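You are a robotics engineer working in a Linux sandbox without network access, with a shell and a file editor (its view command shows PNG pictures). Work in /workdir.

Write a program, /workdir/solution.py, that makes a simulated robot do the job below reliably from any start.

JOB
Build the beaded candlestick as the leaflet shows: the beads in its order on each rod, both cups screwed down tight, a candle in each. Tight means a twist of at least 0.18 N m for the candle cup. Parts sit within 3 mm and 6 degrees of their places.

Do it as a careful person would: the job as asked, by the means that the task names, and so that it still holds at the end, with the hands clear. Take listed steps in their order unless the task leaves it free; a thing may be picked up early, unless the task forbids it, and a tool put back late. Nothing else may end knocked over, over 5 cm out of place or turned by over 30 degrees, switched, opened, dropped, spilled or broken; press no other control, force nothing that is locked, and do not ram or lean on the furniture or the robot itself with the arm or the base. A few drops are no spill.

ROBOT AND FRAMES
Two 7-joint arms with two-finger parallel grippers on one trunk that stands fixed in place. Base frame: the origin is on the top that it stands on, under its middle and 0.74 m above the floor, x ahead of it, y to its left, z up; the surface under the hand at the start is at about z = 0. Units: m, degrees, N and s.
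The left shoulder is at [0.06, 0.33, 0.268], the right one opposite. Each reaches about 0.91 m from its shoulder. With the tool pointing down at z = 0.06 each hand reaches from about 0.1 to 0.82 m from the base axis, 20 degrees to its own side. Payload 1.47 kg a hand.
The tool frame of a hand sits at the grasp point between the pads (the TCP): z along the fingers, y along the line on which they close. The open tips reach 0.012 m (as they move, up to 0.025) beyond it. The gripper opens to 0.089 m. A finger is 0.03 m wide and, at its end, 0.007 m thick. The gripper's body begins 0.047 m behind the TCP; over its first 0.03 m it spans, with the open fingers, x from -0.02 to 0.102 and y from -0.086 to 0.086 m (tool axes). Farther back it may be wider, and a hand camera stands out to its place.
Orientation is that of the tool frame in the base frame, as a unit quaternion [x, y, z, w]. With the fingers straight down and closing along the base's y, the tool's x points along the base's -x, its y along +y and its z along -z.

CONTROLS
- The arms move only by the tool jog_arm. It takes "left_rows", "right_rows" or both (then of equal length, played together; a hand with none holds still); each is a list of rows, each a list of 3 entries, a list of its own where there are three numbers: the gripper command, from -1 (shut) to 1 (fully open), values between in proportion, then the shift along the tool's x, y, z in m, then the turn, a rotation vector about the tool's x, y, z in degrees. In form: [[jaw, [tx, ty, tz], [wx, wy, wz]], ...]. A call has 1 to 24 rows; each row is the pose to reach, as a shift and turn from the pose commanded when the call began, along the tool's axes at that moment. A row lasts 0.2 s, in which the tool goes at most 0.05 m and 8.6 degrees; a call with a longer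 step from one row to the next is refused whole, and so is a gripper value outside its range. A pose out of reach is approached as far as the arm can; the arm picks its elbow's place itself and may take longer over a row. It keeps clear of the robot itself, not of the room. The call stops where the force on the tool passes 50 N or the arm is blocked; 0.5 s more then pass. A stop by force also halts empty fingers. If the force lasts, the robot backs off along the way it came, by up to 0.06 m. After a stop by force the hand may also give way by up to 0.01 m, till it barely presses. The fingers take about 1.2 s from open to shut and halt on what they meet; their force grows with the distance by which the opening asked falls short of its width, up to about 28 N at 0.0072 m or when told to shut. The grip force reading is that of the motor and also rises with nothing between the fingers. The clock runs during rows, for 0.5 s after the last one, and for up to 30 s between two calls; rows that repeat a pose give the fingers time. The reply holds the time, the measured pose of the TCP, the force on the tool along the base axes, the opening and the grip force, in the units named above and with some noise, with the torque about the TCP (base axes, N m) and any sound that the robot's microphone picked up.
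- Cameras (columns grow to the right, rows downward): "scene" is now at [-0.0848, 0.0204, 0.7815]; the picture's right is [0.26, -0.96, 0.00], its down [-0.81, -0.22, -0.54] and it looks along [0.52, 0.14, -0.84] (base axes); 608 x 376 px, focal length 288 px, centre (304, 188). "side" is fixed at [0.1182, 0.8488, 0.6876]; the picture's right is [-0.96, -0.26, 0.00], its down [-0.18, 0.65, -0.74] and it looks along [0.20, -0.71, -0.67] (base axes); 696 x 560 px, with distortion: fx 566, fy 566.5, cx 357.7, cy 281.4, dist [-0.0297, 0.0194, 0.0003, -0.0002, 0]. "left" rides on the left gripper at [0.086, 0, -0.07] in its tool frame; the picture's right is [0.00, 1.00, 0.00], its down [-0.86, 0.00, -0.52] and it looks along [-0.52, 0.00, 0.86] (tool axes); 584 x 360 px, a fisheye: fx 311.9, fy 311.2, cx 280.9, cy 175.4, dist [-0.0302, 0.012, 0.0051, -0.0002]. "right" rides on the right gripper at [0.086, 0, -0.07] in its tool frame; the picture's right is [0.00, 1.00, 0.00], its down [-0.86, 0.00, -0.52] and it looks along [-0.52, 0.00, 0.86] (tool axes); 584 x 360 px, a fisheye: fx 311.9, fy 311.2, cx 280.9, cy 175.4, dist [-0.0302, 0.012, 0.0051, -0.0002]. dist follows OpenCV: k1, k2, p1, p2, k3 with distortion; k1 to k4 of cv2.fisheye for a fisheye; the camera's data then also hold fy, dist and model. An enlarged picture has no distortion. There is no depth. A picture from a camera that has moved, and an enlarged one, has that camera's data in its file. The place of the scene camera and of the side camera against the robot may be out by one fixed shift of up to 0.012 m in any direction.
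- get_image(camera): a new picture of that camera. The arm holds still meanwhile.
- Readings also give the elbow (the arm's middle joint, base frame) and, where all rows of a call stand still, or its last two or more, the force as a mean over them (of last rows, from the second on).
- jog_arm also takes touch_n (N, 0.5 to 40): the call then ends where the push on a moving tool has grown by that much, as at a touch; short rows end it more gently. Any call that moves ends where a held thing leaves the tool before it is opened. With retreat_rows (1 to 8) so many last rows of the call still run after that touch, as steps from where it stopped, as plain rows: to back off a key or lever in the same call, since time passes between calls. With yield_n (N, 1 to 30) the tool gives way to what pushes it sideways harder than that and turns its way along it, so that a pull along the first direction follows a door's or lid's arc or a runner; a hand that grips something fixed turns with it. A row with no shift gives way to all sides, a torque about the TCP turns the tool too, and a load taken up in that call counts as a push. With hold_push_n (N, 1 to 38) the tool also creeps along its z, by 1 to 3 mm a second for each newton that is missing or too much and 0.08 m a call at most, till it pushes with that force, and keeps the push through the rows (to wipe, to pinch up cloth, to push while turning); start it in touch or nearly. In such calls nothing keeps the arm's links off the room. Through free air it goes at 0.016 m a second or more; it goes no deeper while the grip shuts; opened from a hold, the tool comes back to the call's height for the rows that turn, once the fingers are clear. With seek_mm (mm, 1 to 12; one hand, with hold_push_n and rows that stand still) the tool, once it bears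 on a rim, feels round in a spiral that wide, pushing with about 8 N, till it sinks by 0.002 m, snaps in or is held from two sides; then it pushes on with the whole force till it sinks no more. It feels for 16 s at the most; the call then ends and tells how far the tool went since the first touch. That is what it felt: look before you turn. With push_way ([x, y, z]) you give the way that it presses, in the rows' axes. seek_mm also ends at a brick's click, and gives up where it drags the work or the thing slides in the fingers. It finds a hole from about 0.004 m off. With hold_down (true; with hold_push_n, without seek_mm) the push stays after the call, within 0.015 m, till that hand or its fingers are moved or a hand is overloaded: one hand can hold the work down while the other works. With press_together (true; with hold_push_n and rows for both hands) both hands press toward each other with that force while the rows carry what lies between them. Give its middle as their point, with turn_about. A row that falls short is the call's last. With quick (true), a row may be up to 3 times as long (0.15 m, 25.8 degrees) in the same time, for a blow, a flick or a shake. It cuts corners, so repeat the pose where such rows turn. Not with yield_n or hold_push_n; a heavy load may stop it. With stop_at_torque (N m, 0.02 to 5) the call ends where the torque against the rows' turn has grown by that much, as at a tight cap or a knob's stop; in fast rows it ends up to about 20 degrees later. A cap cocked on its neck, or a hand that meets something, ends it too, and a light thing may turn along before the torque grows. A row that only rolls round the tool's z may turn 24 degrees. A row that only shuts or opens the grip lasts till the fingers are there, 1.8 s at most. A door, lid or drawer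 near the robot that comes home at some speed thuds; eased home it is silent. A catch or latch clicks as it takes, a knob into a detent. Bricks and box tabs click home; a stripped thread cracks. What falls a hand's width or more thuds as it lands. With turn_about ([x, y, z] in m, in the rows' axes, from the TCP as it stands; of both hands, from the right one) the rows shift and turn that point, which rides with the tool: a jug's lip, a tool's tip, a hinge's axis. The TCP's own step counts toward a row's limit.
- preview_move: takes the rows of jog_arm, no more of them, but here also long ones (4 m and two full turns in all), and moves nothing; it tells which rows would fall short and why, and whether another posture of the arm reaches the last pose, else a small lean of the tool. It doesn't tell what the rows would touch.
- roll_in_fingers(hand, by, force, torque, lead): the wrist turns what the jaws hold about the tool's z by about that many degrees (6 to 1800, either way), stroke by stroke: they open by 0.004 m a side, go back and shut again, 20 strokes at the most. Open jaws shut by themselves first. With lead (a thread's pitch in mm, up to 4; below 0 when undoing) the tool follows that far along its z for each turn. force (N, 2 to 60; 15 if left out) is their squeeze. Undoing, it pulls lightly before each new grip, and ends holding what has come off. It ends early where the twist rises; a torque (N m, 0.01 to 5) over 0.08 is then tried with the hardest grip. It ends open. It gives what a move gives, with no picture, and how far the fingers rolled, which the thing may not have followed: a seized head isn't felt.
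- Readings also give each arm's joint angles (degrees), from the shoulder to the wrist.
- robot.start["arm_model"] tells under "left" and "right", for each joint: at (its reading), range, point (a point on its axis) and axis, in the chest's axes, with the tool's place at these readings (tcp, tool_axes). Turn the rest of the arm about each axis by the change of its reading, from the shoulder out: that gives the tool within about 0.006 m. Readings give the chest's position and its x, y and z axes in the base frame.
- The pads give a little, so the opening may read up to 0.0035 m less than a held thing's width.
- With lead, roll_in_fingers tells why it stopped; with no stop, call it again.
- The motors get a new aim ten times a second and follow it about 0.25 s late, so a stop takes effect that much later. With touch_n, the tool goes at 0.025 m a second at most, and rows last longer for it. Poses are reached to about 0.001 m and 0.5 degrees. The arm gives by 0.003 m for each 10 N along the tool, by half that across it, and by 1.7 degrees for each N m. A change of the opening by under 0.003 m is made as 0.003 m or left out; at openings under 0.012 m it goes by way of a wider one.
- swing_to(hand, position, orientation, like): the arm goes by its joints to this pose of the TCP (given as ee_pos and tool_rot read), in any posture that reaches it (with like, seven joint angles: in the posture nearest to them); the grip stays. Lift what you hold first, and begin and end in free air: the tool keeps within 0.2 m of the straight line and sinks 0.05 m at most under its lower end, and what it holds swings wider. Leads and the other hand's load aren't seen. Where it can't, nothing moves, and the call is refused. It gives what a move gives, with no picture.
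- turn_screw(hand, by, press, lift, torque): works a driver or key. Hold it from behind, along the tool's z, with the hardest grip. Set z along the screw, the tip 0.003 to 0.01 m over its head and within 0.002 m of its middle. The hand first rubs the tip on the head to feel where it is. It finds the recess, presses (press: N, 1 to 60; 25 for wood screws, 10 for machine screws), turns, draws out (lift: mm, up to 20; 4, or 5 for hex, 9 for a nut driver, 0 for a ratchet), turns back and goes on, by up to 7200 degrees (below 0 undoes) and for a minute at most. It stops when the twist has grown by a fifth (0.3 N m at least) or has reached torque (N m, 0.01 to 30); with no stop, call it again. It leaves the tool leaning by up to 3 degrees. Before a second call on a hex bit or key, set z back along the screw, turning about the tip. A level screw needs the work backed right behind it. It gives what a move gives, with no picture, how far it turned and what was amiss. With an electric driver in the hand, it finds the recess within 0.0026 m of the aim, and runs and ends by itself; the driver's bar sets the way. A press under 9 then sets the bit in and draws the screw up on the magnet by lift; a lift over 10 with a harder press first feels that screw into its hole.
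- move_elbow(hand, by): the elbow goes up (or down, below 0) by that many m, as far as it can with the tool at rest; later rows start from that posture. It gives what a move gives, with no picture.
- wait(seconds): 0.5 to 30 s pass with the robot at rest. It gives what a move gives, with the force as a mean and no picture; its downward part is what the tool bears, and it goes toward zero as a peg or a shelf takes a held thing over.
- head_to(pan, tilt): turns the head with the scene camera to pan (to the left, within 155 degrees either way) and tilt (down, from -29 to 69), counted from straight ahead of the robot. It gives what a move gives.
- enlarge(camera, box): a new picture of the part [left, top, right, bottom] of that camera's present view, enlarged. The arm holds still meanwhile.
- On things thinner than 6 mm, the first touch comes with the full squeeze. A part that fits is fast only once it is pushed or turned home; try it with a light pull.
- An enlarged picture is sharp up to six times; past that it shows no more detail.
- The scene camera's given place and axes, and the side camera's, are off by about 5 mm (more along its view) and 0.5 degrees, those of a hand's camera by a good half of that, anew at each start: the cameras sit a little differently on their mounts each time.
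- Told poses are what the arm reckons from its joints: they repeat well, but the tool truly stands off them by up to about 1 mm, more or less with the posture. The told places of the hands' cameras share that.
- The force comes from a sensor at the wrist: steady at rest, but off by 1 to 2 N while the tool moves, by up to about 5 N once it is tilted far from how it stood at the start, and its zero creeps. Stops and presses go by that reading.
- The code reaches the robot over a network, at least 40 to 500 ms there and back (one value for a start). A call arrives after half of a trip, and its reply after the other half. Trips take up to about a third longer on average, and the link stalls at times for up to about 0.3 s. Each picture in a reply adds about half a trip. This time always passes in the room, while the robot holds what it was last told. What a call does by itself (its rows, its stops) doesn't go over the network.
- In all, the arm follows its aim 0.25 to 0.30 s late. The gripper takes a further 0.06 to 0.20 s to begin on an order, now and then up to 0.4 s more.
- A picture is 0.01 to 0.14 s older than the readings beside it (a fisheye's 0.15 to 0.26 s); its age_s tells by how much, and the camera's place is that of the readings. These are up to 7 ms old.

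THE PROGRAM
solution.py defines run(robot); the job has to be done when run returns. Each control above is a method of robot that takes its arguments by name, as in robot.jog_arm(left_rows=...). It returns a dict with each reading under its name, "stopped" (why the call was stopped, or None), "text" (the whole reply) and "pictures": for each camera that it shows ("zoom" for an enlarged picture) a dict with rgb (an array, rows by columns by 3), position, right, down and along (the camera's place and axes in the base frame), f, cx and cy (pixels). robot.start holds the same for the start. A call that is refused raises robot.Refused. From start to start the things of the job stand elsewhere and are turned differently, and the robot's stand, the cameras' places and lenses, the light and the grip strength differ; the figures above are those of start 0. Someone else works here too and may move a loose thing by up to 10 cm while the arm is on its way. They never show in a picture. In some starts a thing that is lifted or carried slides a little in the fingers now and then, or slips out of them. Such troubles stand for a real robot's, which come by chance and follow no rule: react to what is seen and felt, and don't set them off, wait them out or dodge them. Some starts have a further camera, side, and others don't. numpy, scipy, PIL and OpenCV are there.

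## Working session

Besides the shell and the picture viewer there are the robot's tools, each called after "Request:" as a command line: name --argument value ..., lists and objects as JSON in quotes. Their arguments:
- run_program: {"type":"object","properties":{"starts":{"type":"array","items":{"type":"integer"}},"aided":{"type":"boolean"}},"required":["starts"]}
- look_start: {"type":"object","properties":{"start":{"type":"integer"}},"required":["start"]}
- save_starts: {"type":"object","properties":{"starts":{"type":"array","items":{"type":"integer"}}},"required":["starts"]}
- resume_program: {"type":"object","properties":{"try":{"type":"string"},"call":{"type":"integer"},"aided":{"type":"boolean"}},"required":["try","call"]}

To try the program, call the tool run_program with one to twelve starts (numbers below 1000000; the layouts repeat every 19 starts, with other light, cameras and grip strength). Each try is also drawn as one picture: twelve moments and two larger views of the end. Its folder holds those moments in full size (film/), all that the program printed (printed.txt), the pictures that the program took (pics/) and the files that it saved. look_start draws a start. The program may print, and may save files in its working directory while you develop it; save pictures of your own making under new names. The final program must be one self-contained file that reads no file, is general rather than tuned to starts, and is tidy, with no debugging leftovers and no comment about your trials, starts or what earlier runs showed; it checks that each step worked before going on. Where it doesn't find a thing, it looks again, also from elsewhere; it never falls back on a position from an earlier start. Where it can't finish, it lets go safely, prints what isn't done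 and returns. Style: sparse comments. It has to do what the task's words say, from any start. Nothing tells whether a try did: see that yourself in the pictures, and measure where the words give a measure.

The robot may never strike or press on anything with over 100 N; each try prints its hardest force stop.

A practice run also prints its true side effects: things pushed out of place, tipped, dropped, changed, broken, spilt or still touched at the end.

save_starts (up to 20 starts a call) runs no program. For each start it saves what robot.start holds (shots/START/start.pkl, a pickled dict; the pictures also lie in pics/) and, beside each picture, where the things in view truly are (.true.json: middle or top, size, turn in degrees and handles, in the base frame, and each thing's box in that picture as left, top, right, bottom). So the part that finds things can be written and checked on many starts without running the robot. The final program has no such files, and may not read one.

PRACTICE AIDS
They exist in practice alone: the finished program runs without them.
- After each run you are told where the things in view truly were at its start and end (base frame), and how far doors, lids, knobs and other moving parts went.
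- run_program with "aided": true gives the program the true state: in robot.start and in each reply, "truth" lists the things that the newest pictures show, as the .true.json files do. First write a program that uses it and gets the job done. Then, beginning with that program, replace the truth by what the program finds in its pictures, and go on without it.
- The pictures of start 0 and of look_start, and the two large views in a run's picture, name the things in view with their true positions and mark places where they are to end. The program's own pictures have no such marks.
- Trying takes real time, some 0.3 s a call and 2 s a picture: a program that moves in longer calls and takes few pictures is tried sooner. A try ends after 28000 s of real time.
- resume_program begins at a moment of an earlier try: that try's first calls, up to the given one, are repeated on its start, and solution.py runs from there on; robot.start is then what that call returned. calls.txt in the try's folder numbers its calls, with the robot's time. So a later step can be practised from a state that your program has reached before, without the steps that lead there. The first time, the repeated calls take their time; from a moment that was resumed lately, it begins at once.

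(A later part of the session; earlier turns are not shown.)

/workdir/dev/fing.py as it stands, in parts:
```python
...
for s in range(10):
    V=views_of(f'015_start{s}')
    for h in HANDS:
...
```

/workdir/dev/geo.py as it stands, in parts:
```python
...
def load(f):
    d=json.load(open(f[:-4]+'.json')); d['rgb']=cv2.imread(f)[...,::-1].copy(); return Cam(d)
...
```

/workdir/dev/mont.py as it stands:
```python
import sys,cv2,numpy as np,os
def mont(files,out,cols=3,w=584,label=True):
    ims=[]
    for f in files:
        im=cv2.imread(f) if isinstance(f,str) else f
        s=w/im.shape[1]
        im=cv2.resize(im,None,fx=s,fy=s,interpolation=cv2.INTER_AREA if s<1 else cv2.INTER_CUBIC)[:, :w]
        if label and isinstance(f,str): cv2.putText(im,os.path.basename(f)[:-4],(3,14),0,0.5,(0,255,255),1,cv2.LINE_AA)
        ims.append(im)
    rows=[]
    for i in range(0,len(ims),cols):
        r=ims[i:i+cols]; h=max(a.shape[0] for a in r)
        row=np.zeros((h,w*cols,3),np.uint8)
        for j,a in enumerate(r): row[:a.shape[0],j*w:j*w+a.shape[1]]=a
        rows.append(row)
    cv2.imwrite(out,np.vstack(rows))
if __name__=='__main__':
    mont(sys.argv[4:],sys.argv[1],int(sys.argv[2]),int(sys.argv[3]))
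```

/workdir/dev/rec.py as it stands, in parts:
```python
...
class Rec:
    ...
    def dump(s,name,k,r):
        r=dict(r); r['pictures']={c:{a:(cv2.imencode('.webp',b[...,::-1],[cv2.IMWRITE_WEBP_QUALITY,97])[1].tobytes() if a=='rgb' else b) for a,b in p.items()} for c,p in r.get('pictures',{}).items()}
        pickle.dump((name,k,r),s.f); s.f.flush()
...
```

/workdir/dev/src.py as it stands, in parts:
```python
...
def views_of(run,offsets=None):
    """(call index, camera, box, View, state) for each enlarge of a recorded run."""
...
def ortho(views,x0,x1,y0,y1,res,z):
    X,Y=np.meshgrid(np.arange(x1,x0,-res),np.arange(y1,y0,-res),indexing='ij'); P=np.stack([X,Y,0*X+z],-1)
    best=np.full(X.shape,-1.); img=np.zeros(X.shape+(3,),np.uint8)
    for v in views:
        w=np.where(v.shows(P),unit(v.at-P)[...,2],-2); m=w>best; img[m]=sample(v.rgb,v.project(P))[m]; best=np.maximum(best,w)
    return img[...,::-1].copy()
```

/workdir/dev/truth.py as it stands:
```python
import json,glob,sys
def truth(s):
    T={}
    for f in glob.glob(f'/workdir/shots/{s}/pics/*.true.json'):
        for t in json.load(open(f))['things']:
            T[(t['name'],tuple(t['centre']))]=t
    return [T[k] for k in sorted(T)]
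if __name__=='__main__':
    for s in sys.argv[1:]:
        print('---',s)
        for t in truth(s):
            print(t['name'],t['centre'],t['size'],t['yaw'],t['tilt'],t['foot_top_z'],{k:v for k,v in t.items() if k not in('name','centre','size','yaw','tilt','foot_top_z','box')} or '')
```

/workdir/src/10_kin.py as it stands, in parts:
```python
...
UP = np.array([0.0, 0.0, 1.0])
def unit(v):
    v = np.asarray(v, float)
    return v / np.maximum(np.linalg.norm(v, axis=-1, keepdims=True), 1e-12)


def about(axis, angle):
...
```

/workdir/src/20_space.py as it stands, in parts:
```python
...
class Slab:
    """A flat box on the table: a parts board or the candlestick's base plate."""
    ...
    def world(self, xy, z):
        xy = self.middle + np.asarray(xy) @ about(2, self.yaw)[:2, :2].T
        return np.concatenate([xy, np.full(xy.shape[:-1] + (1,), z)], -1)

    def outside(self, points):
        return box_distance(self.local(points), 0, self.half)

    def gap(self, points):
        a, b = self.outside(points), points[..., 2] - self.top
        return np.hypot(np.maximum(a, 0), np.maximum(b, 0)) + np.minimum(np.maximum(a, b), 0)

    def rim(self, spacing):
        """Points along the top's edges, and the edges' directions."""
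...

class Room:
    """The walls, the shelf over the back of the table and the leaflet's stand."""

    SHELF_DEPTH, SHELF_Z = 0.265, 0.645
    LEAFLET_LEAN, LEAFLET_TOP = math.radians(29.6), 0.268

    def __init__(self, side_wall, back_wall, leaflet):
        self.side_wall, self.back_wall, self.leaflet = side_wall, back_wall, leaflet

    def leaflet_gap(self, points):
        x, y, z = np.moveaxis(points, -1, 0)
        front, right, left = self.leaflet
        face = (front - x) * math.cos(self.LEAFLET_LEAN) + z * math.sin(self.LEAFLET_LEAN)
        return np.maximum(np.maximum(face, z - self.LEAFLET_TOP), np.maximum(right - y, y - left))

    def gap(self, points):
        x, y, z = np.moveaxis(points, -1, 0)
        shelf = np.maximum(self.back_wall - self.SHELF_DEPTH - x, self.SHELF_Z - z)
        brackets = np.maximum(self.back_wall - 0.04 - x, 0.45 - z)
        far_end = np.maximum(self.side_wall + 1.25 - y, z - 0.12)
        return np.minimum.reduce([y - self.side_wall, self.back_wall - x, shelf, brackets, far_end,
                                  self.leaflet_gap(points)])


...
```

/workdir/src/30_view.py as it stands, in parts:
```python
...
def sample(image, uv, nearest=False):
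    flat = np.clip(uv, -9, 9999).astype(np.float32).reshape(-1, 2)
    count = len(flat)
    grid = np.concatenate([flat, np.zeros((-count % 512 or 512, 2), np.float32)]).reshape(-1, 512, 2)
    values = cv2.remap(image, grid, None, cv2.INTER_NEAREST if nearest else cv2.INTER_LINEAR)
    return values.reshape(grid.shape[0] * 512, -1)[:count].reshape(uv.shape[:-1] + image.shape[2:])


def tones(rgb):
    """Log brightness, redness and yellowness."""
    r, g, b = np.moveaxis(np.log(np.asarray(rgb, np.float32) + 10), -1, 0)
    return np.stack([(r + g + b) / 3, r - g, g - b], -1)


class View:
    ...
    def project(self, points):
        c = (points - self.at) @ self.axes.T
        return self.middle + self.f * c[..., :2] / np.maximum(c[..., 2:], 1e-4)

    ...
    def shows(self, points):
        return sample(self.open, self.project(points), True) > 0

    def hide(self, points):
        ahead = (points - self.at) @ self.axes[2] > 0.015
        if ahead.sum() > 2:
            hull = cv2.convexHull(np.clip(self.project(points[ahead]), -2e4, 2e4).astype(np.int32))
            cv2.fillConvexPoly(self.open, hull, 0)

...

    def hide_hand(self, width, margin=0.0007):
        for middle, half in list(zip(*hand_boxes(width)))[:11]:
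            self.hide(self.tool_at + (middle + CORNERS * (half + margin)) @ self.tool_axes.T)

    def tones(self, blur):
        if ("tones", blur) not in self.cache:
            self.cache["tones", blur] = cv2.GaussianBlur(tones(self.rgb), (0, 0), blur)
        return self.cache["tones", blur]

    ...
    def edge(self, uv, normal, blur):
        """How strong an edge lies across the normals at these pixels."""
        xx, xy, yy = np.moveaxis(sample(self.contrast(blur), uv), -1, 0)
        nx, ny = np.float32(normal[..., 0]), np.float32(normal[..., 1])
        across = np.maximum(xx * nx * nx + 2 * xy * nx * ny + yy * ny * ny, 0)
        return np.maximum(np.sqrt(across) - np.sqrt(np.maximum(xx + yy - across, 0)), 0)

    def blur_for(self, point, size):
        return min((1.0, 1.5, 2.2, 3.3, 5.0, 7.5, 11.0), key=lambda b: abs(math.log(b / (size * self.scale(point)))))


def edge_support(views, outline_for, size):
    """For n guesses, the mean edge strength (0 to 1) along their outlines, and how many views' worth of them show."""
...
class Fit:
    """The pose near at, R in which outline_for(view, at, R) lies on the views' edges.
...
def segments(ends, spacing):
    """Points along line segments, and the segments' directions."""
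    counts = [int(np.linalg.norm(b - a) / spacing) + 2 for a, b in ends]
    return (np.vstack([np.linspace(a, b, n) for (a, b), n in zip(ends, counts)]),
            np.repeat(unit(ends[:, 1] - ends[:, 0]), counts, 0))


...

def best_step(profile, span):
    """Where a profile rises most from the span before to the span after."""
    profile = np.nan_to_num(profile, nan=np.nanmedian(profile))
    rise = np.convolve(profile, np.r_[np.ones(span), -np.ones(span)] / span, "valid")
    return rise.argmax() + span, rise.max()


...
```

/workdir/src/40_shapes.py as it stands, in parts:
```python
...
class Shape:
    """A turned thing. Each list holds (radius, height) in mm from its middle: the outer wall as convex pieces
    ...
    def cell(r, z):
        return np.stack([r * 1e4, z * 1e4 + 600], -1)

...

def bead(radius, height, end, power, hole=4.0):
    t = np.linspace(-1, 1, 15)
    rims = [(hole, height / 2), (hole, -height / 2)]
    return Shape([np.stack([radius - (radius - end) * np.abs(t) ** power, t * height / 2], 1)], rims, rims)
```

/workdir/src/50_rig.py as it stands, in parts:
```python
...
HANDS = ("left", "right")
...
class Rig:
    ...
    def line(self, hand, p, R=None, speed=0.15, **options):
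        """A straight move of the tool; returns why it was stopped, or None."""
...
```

View /workdir/view/a.png

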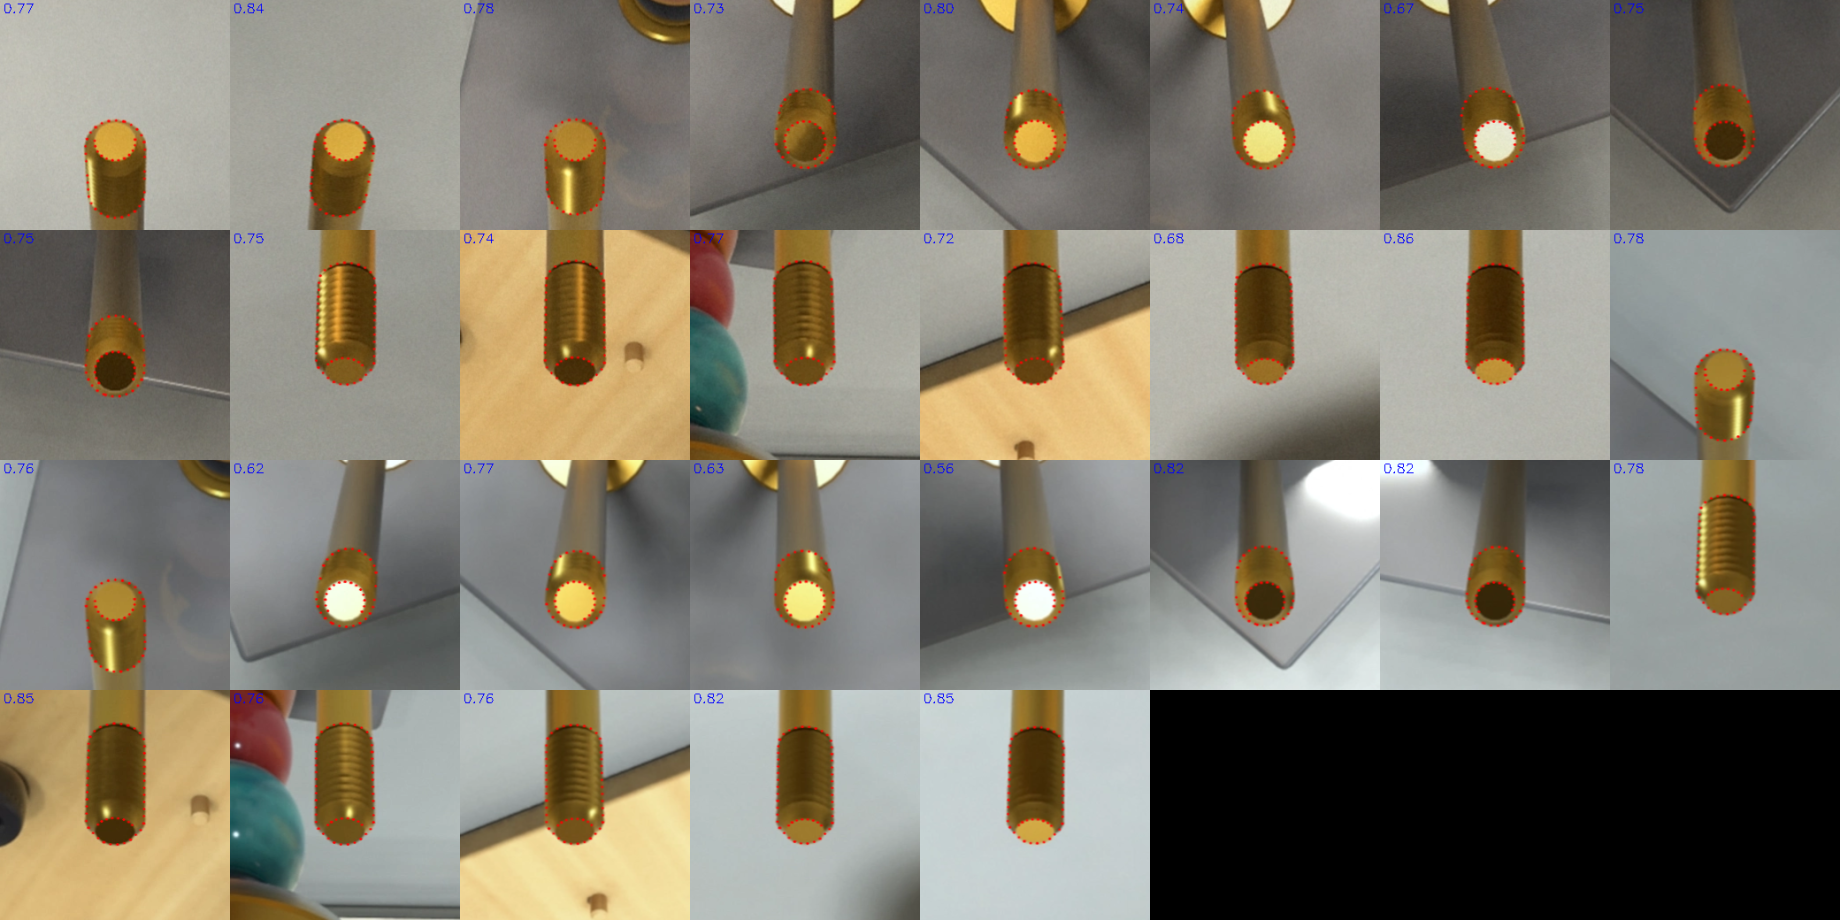

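```bash
cd /workdir
cat > dev/sv.py <<'E'
from src import *
import os
OFFS=pickle.load(open('/workdir/dev/offs.pkl','rb'))
def survey(s):
    V=views_of(f'015_start{s}',{h:OFFS[s,h] for h in HANDS})
    return V,[v for v in V if v.box[1]==0 and v.box[3]==205]
def scatter(groups,xr,yr,size=600,title=''):
    im=np.full((size,size,3),255,np.uint8)
    f=lambda p:(int((p[0]-xr[0])/(xr[1]-xr[0])*size),int((yr[1]-p[1])/(yr[1]-yr[0])*size))
    for a in np.arange(-3,3,0.2):
        cv2.line(im,f((a,yr[0])),f((a,yr[1])),(230,230,230)); cv2.line(im,f((xr[0],a)),f((xr[1],a)),(230,230,230))
        cv2.putText(im,'%.1f'%a,(f((a,0))[0]-8,size-3),0,0.35,(0,0,0)); cv2.putText(im,'%.1f'%a,(0,f((0,a))[1]+3),0,0.35,(0,0,0))
    for col,P in groups:
        for p in P: cv2.circle(im,f(p),1,col,-1)
    cv2.putText(im,title,(40,15),0,0.5,(0,0,0)); return im
E
cat > dev/t4.py <<'E'
from sv import *
G={}
rng=np.random.default_rng(0)
for s in range(10):
    V,T=survey(s); wb={}
    grid=np.mgrid[0.1:0.45:0.01,-0.42:0.7:0.01,0:1].reshape(3,-1).T
    for h in HANDS:
        c=np.vstack([sample(v.tones(1.5),v.project(grid))[v.shows(grid)] for v in T if v.camera==h])
        c=c[c[:,0]<5.4]; k=c[:,2]<np.percentile(c[:,2],50); wb[h]=np.median(c[k],0)
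    print(s,wb['left'].round(2),wb['right'].round(2))
    for v in T:
        L=np.median(v.tones(1.5)[...,0]); w=np.r_[L,wb[v.camera][1:]]
        c=sample(v.tones(1.5),v.project(grid))[v.shows(grid)]-w
        G.setdefault('bg',[]).append(c[rng.choice(len(c),min(len(c),40))] if len(c) else c)
        for t in truth(s):
            k=t['name'].split()[0]; c=np.array(t['centre'])
            if k=='candlestick': continue
            r={'drip':0.02}.get(k,0.008); a=rng.random(8)*6.28; P=c+r*np.sqrt(rng.random(8)*.7+.3)[:,None]*(np.c_[np.cos(a),np.sin(a)]@v.axes[:2])
            G.setdefault(k,[]).append(sample(v.tones(1.5),v.project(P))[v.shows(P)]-w)
col=dict(bg=(180,180,180),spacer=(0,0,0),round=(160,160,0),disc=(255,0,255),barrel=(0,128,255),small=(0,0,220),drip=(0,160,0),beeswax=(255,0,0))
G={k:np.vstack(v) for k,v in G.items()}
mont([scatter([(col[k],G[k][:,[1,2]]) for k in col],(-1.6,1.8),(-0.5,1.9),880,'a vs b'),scatter([(col[k],G[k][:,[2,0]]) for k in col],(-0.5,1.9),(-2,0.8),880,'b vs L')],'view/a.png',2,880)
E
python3 dev/t4.py
```

```text
0 [5.26 0.01 0.05] [ 5.23 -0.05  0.  ]
1 [5.24 0.03 0.03] [5.11 0.03 0.06]
2 [5.13 0.03 0.06] [5.11 0.07 0.08]
3 [5.27 0.07 0.07] [5.26 0.05 0.06]
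4 [5.22 0.01 0.07] [ 5.17 -0.01  0.04]
5 [ 5.21 -0.02  0.02] [5.13 0.01 0.02]
6 [5.15 0.03 0.03] [5.01 0.04 0.03]
7 [5.13 0.05 0.08] [4.99 0.04 0.07]
8 [5.21 0.05 0.04] [5.14 0.04 0.04]
9 [5.22 0.05 0.08] [5.18 0.04 0.06]
```

View /workdir/view/a.png

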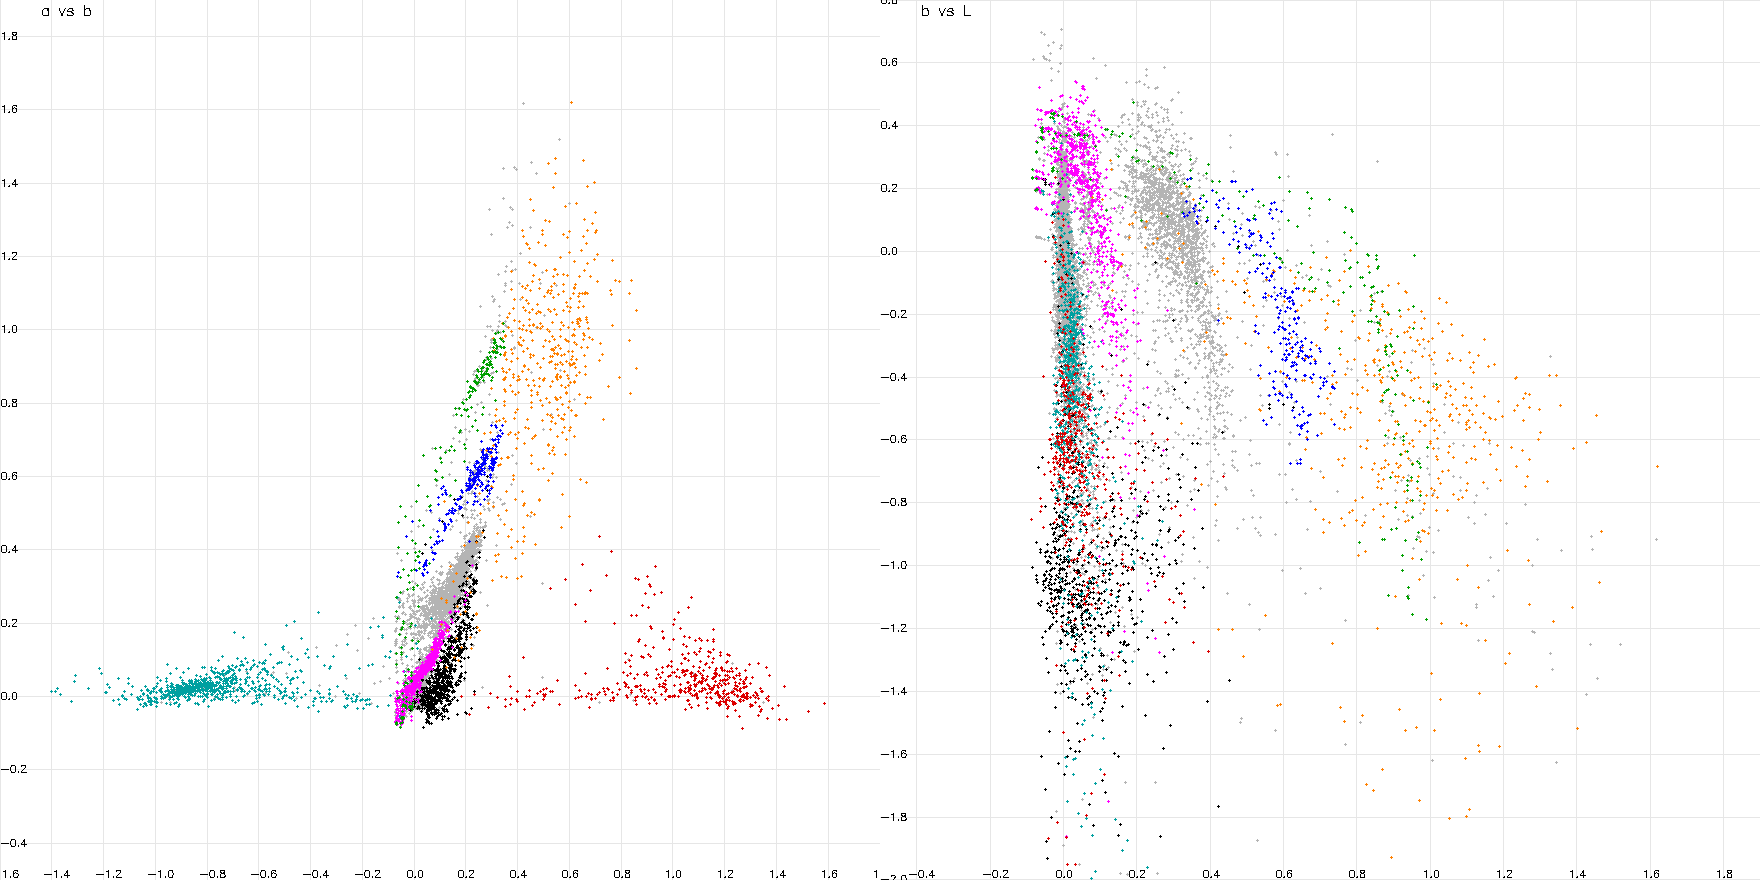

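```bash
cd /workdir; python3 - <<'E'
import sys; sys.path.insert(0,'dev')
from truth import truth
import collections
D=collections.defaultdict(list)
for s in range(19):
    for t in truth(s):
        D[t['name']].append((t['tilt'],round(t['centre'][2]*1000),s))
for k,v in D.items():
    c=collections.Counter((a,b) for a,b,s in v); print(k,len(v),sorted(c.items()))
print([ (s,t['centre'],t['yaw']) for s in range(19) for t in truth(s) if t['name'].startswith('candlest')])
print([(s,len(truth(s))) for s in range(19)])
E
```

```text
barrel bead 38 [((0, 23), 36), ((86, 11), 2)]
beeswax candle 19 [((0, 47), 14), ((90, 10), 3), ((90, 11), 2)]
candlestick base 19 [((0, 86), 19)]
disc bead 57 [((0, 6), 2), ((0, 15), 39), ((35, 10), 1), ((36, 11), 1), ((39, 11), 3), ((40, 11), 2), ((41, 11), 2), ((43, 11), 2), ((47, 11), 1), ((50, 12), 1), ((81, 12), 3)]
drip dish 19 [((0, 14), 16), ((25, 11), 1), ((27, 11), 1), ((31, 13), 1)]
round bead 57 [((0, 12), 8), ((0, 21), 36), ((2, 21), 1), ((59, 14), 1), ((80, 13), 4), ((100, 13), 2), ((117, 14), 1), ((180, 12), 4)]
small bead 38 [((0, 10), 8), ((0, 19), 26), ((99, 11), 2), ((180, 10), 2)]
spacer bead 57 [((0, 6), 3), ((0, 15), 41), ((39, 9), 1), ((42, 10), 1), ((43, 10), 1), ((44, 10), 1), ((54, 10), 1), ((95, 9), 1), ((180, 6), 7)]
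[(0, [0.345, 0.081, 0.086], -11.0), (1, [0.222, 0.148, 0.086], 121.0), (2, [0.222, 0.17, 0.086], 172.0), (3, [0.347, 0.151, 0.086], 145.0), (4, [0.217, 0.111, 0.086], 62.0), (5, [0.245, 0.08, 0.086], 161.0), (6, [0.216, 0.16, 0.086], -134.0), (7, [0.237, 0.167, 0.086], 165.0), (8, [0.395, 0.154, 0.086], -173.0), (9, [0.271, 0.11, 0.086], -104.0), (10, [0.231, 0.085, 0.086], -154.0), (11, [0.341, 0.145, 0.086], 36.0), (12, [0.33, 0.14, 0.086], 44.0), (13, [0.216, 0.163, 0.086], -57.0), (14, [0.216, 0.155, 0.086], 121.0), (15, [0.291, 0.17, 0.086], -9.0), (16, [0.182, 0.145, 0.086], 2.0), (17, [0.354, 0.16, 0.086], 127.0), (18, [0.229, 0.152, 0.086], 153.0)]
[(0, 16), (1, 16), (2, 16), (3, 16), (4, 16), (5, 16), (6, 16), (7, 16), (8, 16), (9, 16), (10, 16), (11, 16), (12, 16), (13, 16), (14, 16), (15, 16), (16, 16), (17, 16), (18, 16)]
```

```bash
cd /workdir; python3 - <<'E'
s=open('src/40_shapes.py').read()
i=s.index('def bead(')
s=s[:i]+'''class Kind(Shape):
    """A sort of part: how many there are, and the ranges of its brightness, redness, yellowness and goldness."""

    def __init__(self, name, count, colour, *profile):
        super().__init__(*profile)
        self.name, self.count, self.colour = name, count, np.array(colour, np.float32)
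        self.height, self.is_bead = self.top - self.bottom, self.bottom == -self.top and len(self.rims) == 2


def bead(radius, height, bulge, shoulder, hole=3.9):
    t = np.sin(np.linspace(-np.pi / 2, np.pi / 2, 15))
    rims = [(hole, height / 2), (hole, -height / 2)]
    return [np.stack([radius - bulge * t ** 2 - shoulder * t ** 8, t * height / 2], 1)], rims, rims


ANY = (-9, 9)
BRASS = [ANY, (-9, 0.6), ANY, (0.45, 9)]
SPACER = Kind("spacer", 4, [(-9, -0.5), (-0.25, 0.35), (-9, 0.35), ANY], *bead(9.3, 12, 0.9, 1.2))
ROUND = Kind("round bead", 3, [ANY, (-9, -0.3), ANY, ANY], *bead(13.75, 24, 4.2, 1.5))
DISC = Kind("disc bead", 3, [(-0.4, 9), (-0.2, 0.2), (-9, 0.2), ANY], *bead(12.8, 12, 2.0, 1.5))
BARREL = Kind("barrel bead", 2, [ANY, (0.38, 9), (0.5, 9), ANY], *bead(11.75, 28, 2.5, 1.5))
SMALL = Kind("small bead", 2, [ANY, (0.5, 9), ANY, (-9, -0.4)], *bead(11.3, 19, 2.7, 1.2))
DISH = Kind("dish", 2, BRASS, [[(9, -5), (24, -1), (27.5, 5)]], [(26, 5), (22.5, 0), (3.6, 0), (3.6, -5)],
            [(27.5, 5), (22.5, 0), (3.6, 0), (3.6, -5)])
CUP = Kind("cup", 2, BRASS, [[(9, -17.6), (9, -8.3)], [(9, -8.3), (13.35, -3.6), (13.35, 17.6)]],
           [(11.6, 17.6), (11.6, -2.6), (3, -2.6), (3, -17.6)],
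           [(11.6, 17.6), (13.35, 17.6), (13.35, -3.6), (9, -17.6), (3, -17.6)])
CANDLE = Kind("candle", 2, [ANY, (-9, 0.38), ANY, (0.27, 0.5)],
              [[(10.5, -37.5), (10.5, 30), (2, 37.5)], [(0.6, 37.5), (0.6, 43.5)]], [(0, 43.5), (0, -37.5)],
              [(10.5, -37.5)])
KINDS = (ROUND, SMALL, BARREL, SPACER, DISC, DISH, CUP, CANDLE)
THREAD = Shape([[(2.87, -12), (2.87, -1.4), (1.95, 0)]], [(0, 0), (0, -12)], [(1.95, 0)])
'''
open('src/40_shapes.py','w').write(s)
E
cat > src/45_find.py <<'E'


# ---------------------------------------------------------------- finding things

BOARD_HALF, BOARD_TOP = (0.095, 0.13), 0.009
PLATE_HALF, PLATE_TOP = (0.09, 0.0375), 0.014
CELL = 0.0025
TABLE = np.moveaxis(np.mgrid[0.0:0.64:CELL, -0.52:0.76:CELL, 0:1][..., 0], 0, -1)


def level_map(views, z, image_of):
    """The mean over the views of image_of(view) on the table's grid at heights z, and how many views show each cell."""
    points = TABLE + np.multiply.outer(z + 0 * TABLE[..., 0], UP)
    total, seen = 0.0, 0.0
    for view in views:
        uv = view.project(points)
        shown = sample(view.open, uv, True)
        total, seen = total + shown * image_of(view, uv), seen + shown
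    return total / np.maximum(seen, 1), seen


def find_slabs(views, half, top, tone, count):
    """Flat boxes whose top stands out from the table by the given mix of tones."""
    def slopes(view, uv):
        image = sample(view.tones(view.blur_for(view.at * (1, 1, 0), 0.0015)) @ np.float32(tone), uv)
        slope = np.array(np.gradient(image)) * cv2.erode(sample(view.open, uv, True), np.ones((5, 5), np.uint8))
        return slope / (np.linalg.norm(slope, axis=0) + 0.04)

    (dx, dy), _ = level_map(views, top, slopes)
    inflow = np.float32(-np.gradient(dx, axis=0) - np.gradient(dy, axis=1))
    reach = int(np.hypot(*half) / CELL) + 2
    cells = np.moveaxis(np.mgrid[-reach:reach + 1, -reach:reach + 1], 0, -1) * CELL
    yaws = np.radians(np.arange(-90, 90, 2.0))
    scores = np.array([cv2.filter2D(inflow, -1, np.float32(np.clip(0.5 - Slab((0, 0), yaw, half, top).outside(cells) / CELL, 0, 1)))
                       for yaw in yaws]) * CELL / (4 * sum(half))
    slabs = []
    for _ in range(count):
        k, i, j = np.unravel_index(scores.argmax(), scores.shape)
        slab = fit_slab(views, Slab(TABLE[i, j, :2], yaws[k], half, top), (0.004, 0.0025, 0.0015, 0.001))
        slab.score = scores[k, i, j]
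        slabs.append(slab)
        scores[:, slab.outside(TABLE) < min(half)] = 0
    return slabs


def fit_slab(views, slab, reaches):
    points, ways = Slab((0, 0), 0, slab.half, 0).rim(0.004)
    views = [view for view in views if view.shows(slab.rim(0.004)[0]).sum() > 8]
    fit = Fit(views, lambda view, at, R: (at + points @ R.T, ways @ R.T), np.r_[slab.middle, slab.top], about(2, slab.yaw),
              (0.004, 0.004, 1e-4, 1e-4, 1e-4, 0.04), reaches, 0.0005)
    slab = Slab(fit.at[:2], math.atan2(fit.R[1, 0], fit.R[0, 0]), slab.half, slab.top)
    slab.share = fit.share
    return slab
E
cat > dev/t4.py <<'E'
from sv import *
ims=[]
for s in range(10):
    V,T=survey(s); t0=time.time()
    B=find_slabs(T,BOARD_HALF,BOARD_TOP,(0,0.3,1),2); P=find_slabs(T,PLATE_HALF,PLATE_TOP,(-0.5,0,0),1)
    tb=[t for t in truth(s) if t['name'].startswith('candlest')][0]
    print(s,'%.1fs'%(time.time()-t0),*['[%s %.1f sc %.2f sh %.2f]'%(b.middle,np.degrees(b.yaw),b.score,b.share) for b in B+P],tb['centre'][:2],tb['yaw'])
    for b in sorted(B,key=lambda b:-b.middle[1]):
        X,Y=np.meshgrid(np.arange(0.11,-0.11,-0.0005),np.arange(0.14,-0.14,-0.0005),indexing='ij'); Pp=b.world(np.stack([X,Y],-1),0.011)
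        best=np.full(X.shape,-1.); img=np.zeros(X.shape+(3,),np.uint8)
        for v in T:
            w=np.where(v.shows(Pp),unit(v.at-Pp)[...,2],-2); m=w>best; img[m]=sample(v.rgb,v.project(Pp))[m]; best=np.maximum(best,w)
        ims.append(img[...,::-1].copy())
pickle.dump(ims,open('dev/boards.pkl','wb'))
med=[np.median(np.array(ims[k::2]),0).astype(np.uint8) for k in(0,1)]
for m in med:
    for k in range(-140,141,20): cv2.line(m,(280-2*k,0),(280-2*k,8),(0,0,255)); cv2.putText(m,str(k),(270-2*k,18),0,0.3,(0,0,255))
    for k in range(-100,101,20): cv2.line(m,(0,220-2*k),(8,220-2*k),(0,0,255)); cv2.putText(m,str(k),(8,224-2*k),0,0.3,(0,0,255))
mont(med,'view/a.png',2,896)
E
python3 dev/t4.py
```

```text
0 3.5s [[ 0.3955 -0.1477] 0.1 sc 0.63 sh 0.79] [[0.3933 0.3821] -0.1 sc 0.59 sh 0.68] [[0.6387 0.09  ] -90.8 sc 0.35 sh 0.12] [0.345, 0.081] -11.0
1 3.3s [[0.2955 0.4315] 0.1 sc 0.56 sh 0.72] [[ 0.2953 -0.1   ] 0.1 sc 0.49 sh 0.70] [[0.6366 0.3038] -89.0 sc 0.55 sh 0.09] [0.222, 0.148] 121.0
2 3.4s [[ 0.2949 -0.1001] 0.0 sc 0.54 sh 0.80] [[0.2958 0.4313] -0.0 sc 0.54 sh 0.73] [[0.6372 0.6707] -69.1 sc 0.62 sh 0.01] [0.222, 0.17] 172.0
3 3.6s [[ 0.3454 -0.1508] 0.1 sc 0.55 sh 0.75] [[0.3451 0.38  ] -0.1 sc 0.47 sh 0.75] [[ 0.0042 -0.0177] -3.1 sc 0.29 sh 0.09] [0.347, 0.151] 145.0
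4 3.2s [[ 0.293  -0.1497] -4.3 sc 0.67 sh 0.92] [[0.2946 0.3799] 0.1 sc 0.55 sh 0.84] [[0.6386 0.7305] -69.7 sc 0.66 sh 0.01] [0.217, 0.111] 62.0
5 3.3s [[0.2442 0.3808] 0.0 sc 0.64 sh 0.83] [[ 0.2252 -0.1473] -7.3 sc 0.57 sh 0.79] [[ 0.     -0.0176] -3.2 sc 0.35 sh 0.13] [0.245, 0.08] 161.0
6 3.6s [[0.2948 0.432 ] -0.0 sc 0.57 sh 0.71] [[ 0.2945 -0.0996] -0.0 sc 0.54 sh 0.80] [[0.6384 0.6707] -69.5 sc 0.64 sh 0.01] [0.216, 0.16] -134.0
7 3.0s [[0.2433 0.428 ] 0.2 sc 0.62 sh 0.68] [[ 0.244  -0.1023] 0.1 sc 0.60 sh 0.73] [[ 0.4977 -0.5223] 0.1 sc 0.50 sh 0.64] [0.237, 0.167] 165.0
8 3.3s [[ 0.3944 -0.1   ] -0.1 sc 0.59 sh 0.72] [[0.3938 0.4297] -0.0 sc 0.58 sh 0.68] [[ 0.4324 -0.4504] -0.7 sc 0.40 sh 0.17] [0.395, 0.154] -173.0
9 3.4s [[ 0.2945 -0.1495] 0.1 sc 0.60 sh 0.84] [[0.294  0.3806] 0.1 sc 0.57 sh 0.88] [[0.6385 0.7527] -72.0 sc 0.62 sh 0.02] [0.271, 0.11] -104.0
```

View /workdir/view/a.png

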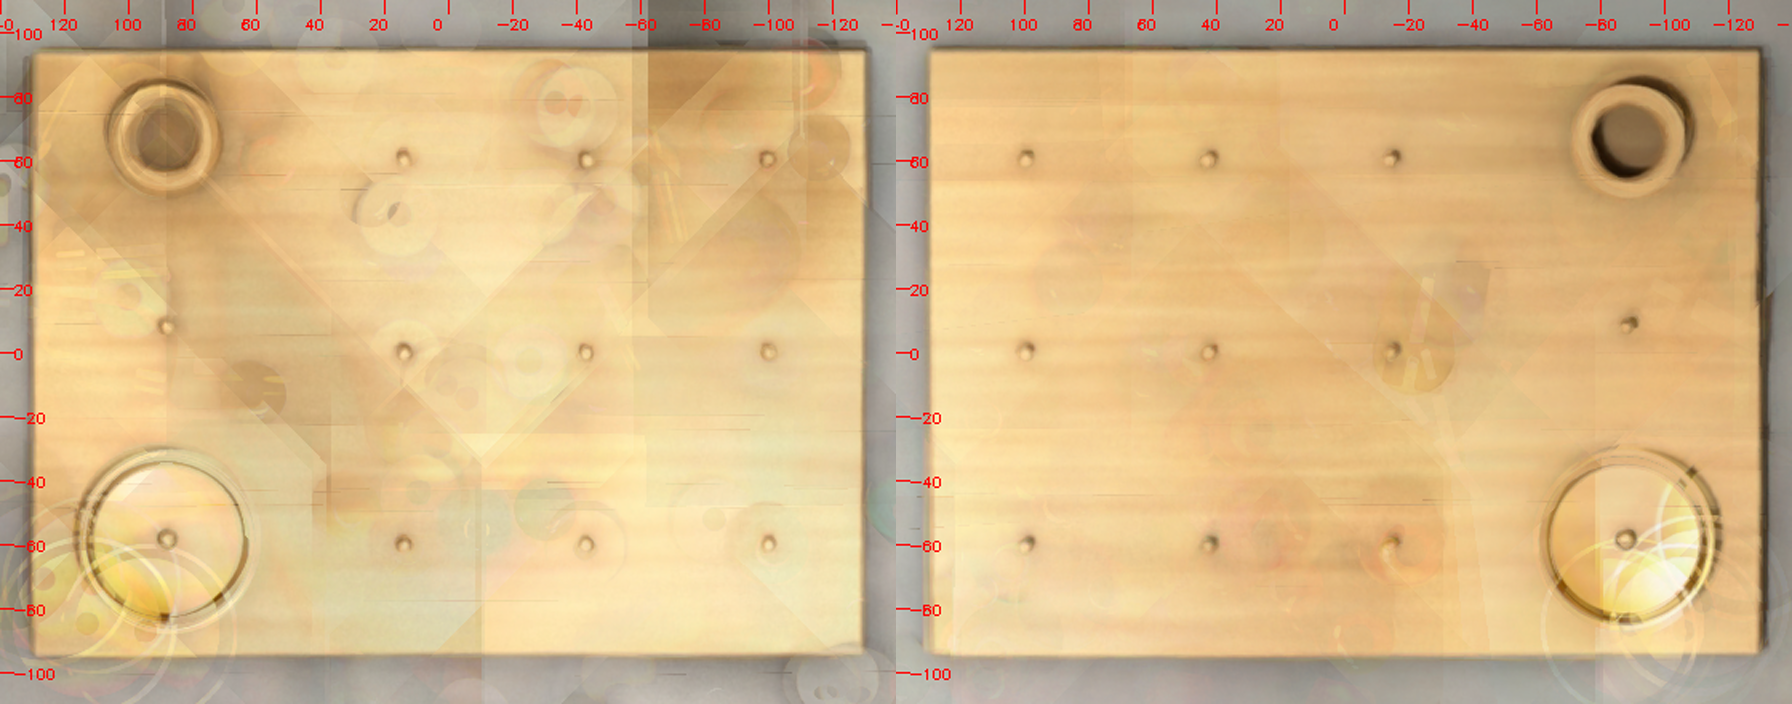

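```bash
cd /workdir
python3 - <<'E'
s=open('src/20_space.py').read()
a=s.index('class Room:'); b=s.index('    def gap(self, points):\n        x, y, z = np.moveaxis(points, -1, 0)\n        shelf')
s=s[:a]+'''class Room:
    """The walls, the shelf over the back of the table and the leaflet's stand, placed by its front edge's middle."""

    SHELF_DEPTH, SHELF_Z = 0.265, 0.645
    LEAFLET_HALF, LEAFLET_RISE = 0.209, np.array([0.152, 0, 0.268])

    def __init__(self, side_wall, back_wall, leaflet, leaflet_yaw=0.0):
        self.side_wall, self.back_wall = side_wall, back_wall
        self.leaflet, self.leaflet_yaw = np.array(leaflet), leaflet_yaw

    def leaflet_gap(self, points):
        x, y, z = np.moveaxis((points - self.leaflet) @ about(2, self.leaflet_yaw), -1, 0)
        back, _, up = unit(self.LEAFLET_RISE)
        return np.maximum(np.maximum(z * back - x * up, z - self.LEAFLET_RISE[2]), np.abs(y) - self.LEAFLET_HALF)

'''+s[b:]
open('src/20_space.py','w').write(s)
s=open('src/30_view.py').read()
a=s.index('def best_step(')
s=s[:a].rstrip()+'\n'
s=s.replace('''    def hide_hand(self''','''    def hide_room(self, room):
        side, rise = (0, room.LEAFLET_HALF + 0.004, 0), room.LEAFLET_RISE
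        corners = np.array([np.multiply(s, side) + c for s in (1, -1) for c in ((-0.004, 0, 0), rise, rise * (1.1, 0, 0))])
        solids = [room.leaflet + corners @ about(2, room.leaflet_yaw).T,
                  np.array([(x, room.side_wall + 0.01, z) for x in (-0.1, 0.8) for z in (0, 0.5)]),
                  np.array([(room.back_wall - 0.01, y, z) for y in (-0.6, 0.9) for z in (0, 0.5)])]
        for solid in solids:
            self.hide(np.linspace(solid[:, None], solid, 24).reshape(-1, 3))

    def hide_hand(self''')
open('src/30_view.py','w').write(s)
s=open('src/45_find.py').read()
s=s.replace('''def level_map(''','''def wall_place(views, across, along, axis):
    """Where the grey top gives way to a warmer wall, or None."""
    points = np.zeros((len(across), len(along), 3))
    points[..., axis], points[..., 1 - axis] = across[:, None], along
    values = np.hstack([np.where(v.shows(points), sample(v.tones(1.0), v.project(points))[..., 1:].sum(-1), np.nan)
                        for v in views])
    known = np.isfinite(values).sum(1) > 8
    if known.sum() < 24:
        return None
    rise = np.convolve(np.nanmedian(values[known], 1), np.repeat([1, -1], 10) / 10, "valid")
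    return across[known][rise.argmax() + 10] if rise.max() > 0.03 else None


def side_wall(views):
    return wall_place(views, np.arange(-0.38, -0.68, -0.002), np.arange(0.2, 0.55, 0.004), 1)


def back_wall(views, side):
    return wall_place(views, np.arange(0.5, 0.86, 0.002), np.r_[side + 0.05:side + 0.36:0.004, 0.56:0.72:0.004], 0)


def find_leaflet(views, near, span, step):
    """The middle and yaw of the leaflet's front edge."""
    side, rise = np.array([0, Room.LEAFLET_HALF, 0]), 0.6 * Room.LEAFLET_RISE
    points, ways = segments(np.array([(side, -side), (side, side + rise), (-side, rise - side)]), 0.012)
    shifts = np.mgrid[-span[0]:span[0]:step, -span[1]:span[1]:step, 0:1].reshape(3, -1).T
    views = [view for view in views if view.shows(near + points).any()]
    found = []
    for yaw in np.radians(np.arange(-8, 8.1, 1.0)):
        R = about(2, yaw)
        support, _ = edge_support(views, lambda view: (near + shifts[:, None] + points @ R.T, ways @ R.T), step)
        support = support - 1.2 * np.linalg.norm(shifts, axis=1) - 0.3 * abs(yaw)
        found.append((support.max(), near + shifts[support.argmax()], yaw))
    return max(found, key=lambda guess: guess[0])[1:]


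def level_map(''',1)
s=s.replace('''def find_slabs(views, half''','''def find_slabs(views, room, half''')
s=s.replace('''    slabs = []
    for _ in range(count):''','''    scores[:, (room.gap(TABLE) < 0.03) | (TABLE[..., 0] < 0.08)] = 0
    slabs = []
    for _ in range(count):''')
open('src/45_find.py','w').write(s)
E
cat > dev/t4.py <<'E'
from sv import *
ims=[];W={}
for s in range(10):
    V,T=survey(s); t0=time.time()
    sw=side_wall(V[:1]); bw=back_wall(V[:1],sw); lf=find_leaflet(V[:1],np.array([bw-0.235,sw+0.687,0]),(0.07,0.11),0.004)
    sw2=side_wall([v for v in V if v.camera=='right']); lf2=find_leaflet(T,lf[0],(0.03,0.03),0.003)
    room=Room(sw2,bw,*lf2); t1=time.time()
    for v in T: v.hide_room(room)
    print(s,'%.1fs'%(t1-t0),'%.3f %.3f %.3f'%(sw,sw2,bw),lf[0][:2],np.degrees(lf[1]).round(),lf2[0][:2],np.degrees(lf2[1]).round())
    B=find_slabs(T,room,BOARD_HALF,BOARD_TOP,(0,0.3,1),2); P=find_slabs(T,room,PLATE_HALF,PLATE_TOP,(-0.5,0,0),2)
    tb=[t for t in truth(s) if t['name'].startswith('candlest')][0]
    print('   ','%.1fs'%(time.time()-t1),*['[%s %.1f sc %.2f sh %.2f]'%(b.middle,np.degrees(b.yaw),b.score,b.share) for b in P],tb['centre'][:2],tb['yaw'])
    ims.append(ortho(T,0.05,0.62,-0.55,0.72,0.0015,0.0)); W[s]=(room,B,P[0])
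pickle.dump(W,open('dev/worlds.pkl','wb'))
mont(ims,'view/a.png',2,846)
E
python3 dev/t4.py
```

```text
0 1.4s -0.520 -0.528 0.736 [0.515 0.173] -1.0 [0.521 0.173] -1.0
    3.8s [[ 0.4028 -0.2446] 0.3 sc 0.29 sh 0.15] [[0.3437 0.0756] -10.6 sc 0.22 sh 0.29] [0.345, 0.081] -11.0
1 1.3s -0.494 -0.484 0.644 [0.431 0.171] -1.0 [0.434 0.174] -1.0
    3.8s [[ 0.3027 -0.2005] 1.5 sc 0.24 sh 0.14] [[0.2588 0.2647] 0.1 sc 0.23 sh 0.29] [0.222, 0.148] 121.0
2 1.1s -0.468 -0.482 0.654 [0.425 0.189] 1.0 [0.416 0.174] 1.0
    4.1s [[ 0.285  -0.2676] 0.0 sc 0.22 sh 0.37] [[0.2258 0.164 ] -7.5 sc 0.22 sh 0.20] [0.222, 0.17] 172.0
3 1.2s -0.534 -0.530 0.708 [0.475 0.119] 0.0 [0.466 0.116] 0.0
    4.0s [[ 0.3528 -0.2463] 0.5 sc 0.28 sh 0.17] [[0.349  0.1508] -36.0 sc 0.24 sh 0.43] [0.347, 0.151] 145.0
4 1.2s -0.552 -0.530 0.690 [0.473 0.141] 0.0 [0.443 0.153] 2.0
    3.7s [[0.6389 0.6798] -69.9 sc 0.66 sh 0.01] [[0.6383 0.5354] -70.2 sc 0.64 sh 0.01] [0.217, 0.111] 62.0
5 1.3s -0.520 -0.530 0.600 [0.387 0.109] 0.0 [0.378 0.106] 0.0
    3.6s [[ 0.2212 -0.2453] -7.3 sc 0.29 sh 0.24] [[0.252  0.4796] -0.3 sc 0.24 sh 0.19] [0.245, 0.08] 161.0
6 1.3s -0.480 -0.480 0.648 [0.423 0.169] -1.0 [0.42  0.163] -1.0
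    3.8s [[0.2211 0.1596] 48.1 sc 0.27 sh 0.23] [[ 0.301 -0.199] 0.0 sc 0.25 sh 0.20] [0.216, 0.16] -134.0
7 1.3s -0.488 -0.482 0.612 [0.395 0.165] 0.0 [0.374 0.162] 0.0
    3.3s [[0.2395 0.1684] -14.8 sc 0.27 sh 0.31] [[0.252  0.3289] 2.7 sc 0.21 sh 0.09] [0.237, 0.167] 165.0
8 1.3s -0.488 -0.480 0.738 [0.521 0.221] -3.0 [0.524 0.224] -4.0
    3.5s [[ 0.3764 -0.1948] -0.0 sc 0.29 sh 0.35] [[0.3931 0.1597] 6.9 sc 0.24 sh 0.32] [0.395, 0.154] -173.0
9 1.2s -0.528 -0.528 0.662 [0.437 0.125] 2.0 [0.422 0.116] 2.0
    3.9s [[0.6306 0.6801] -75.6 sc 0.59 sh 0.00] [[0.6294 0.4906] 76.0 sc 0.57 sh 0.01] [0.271, 0.11] -104.0
```

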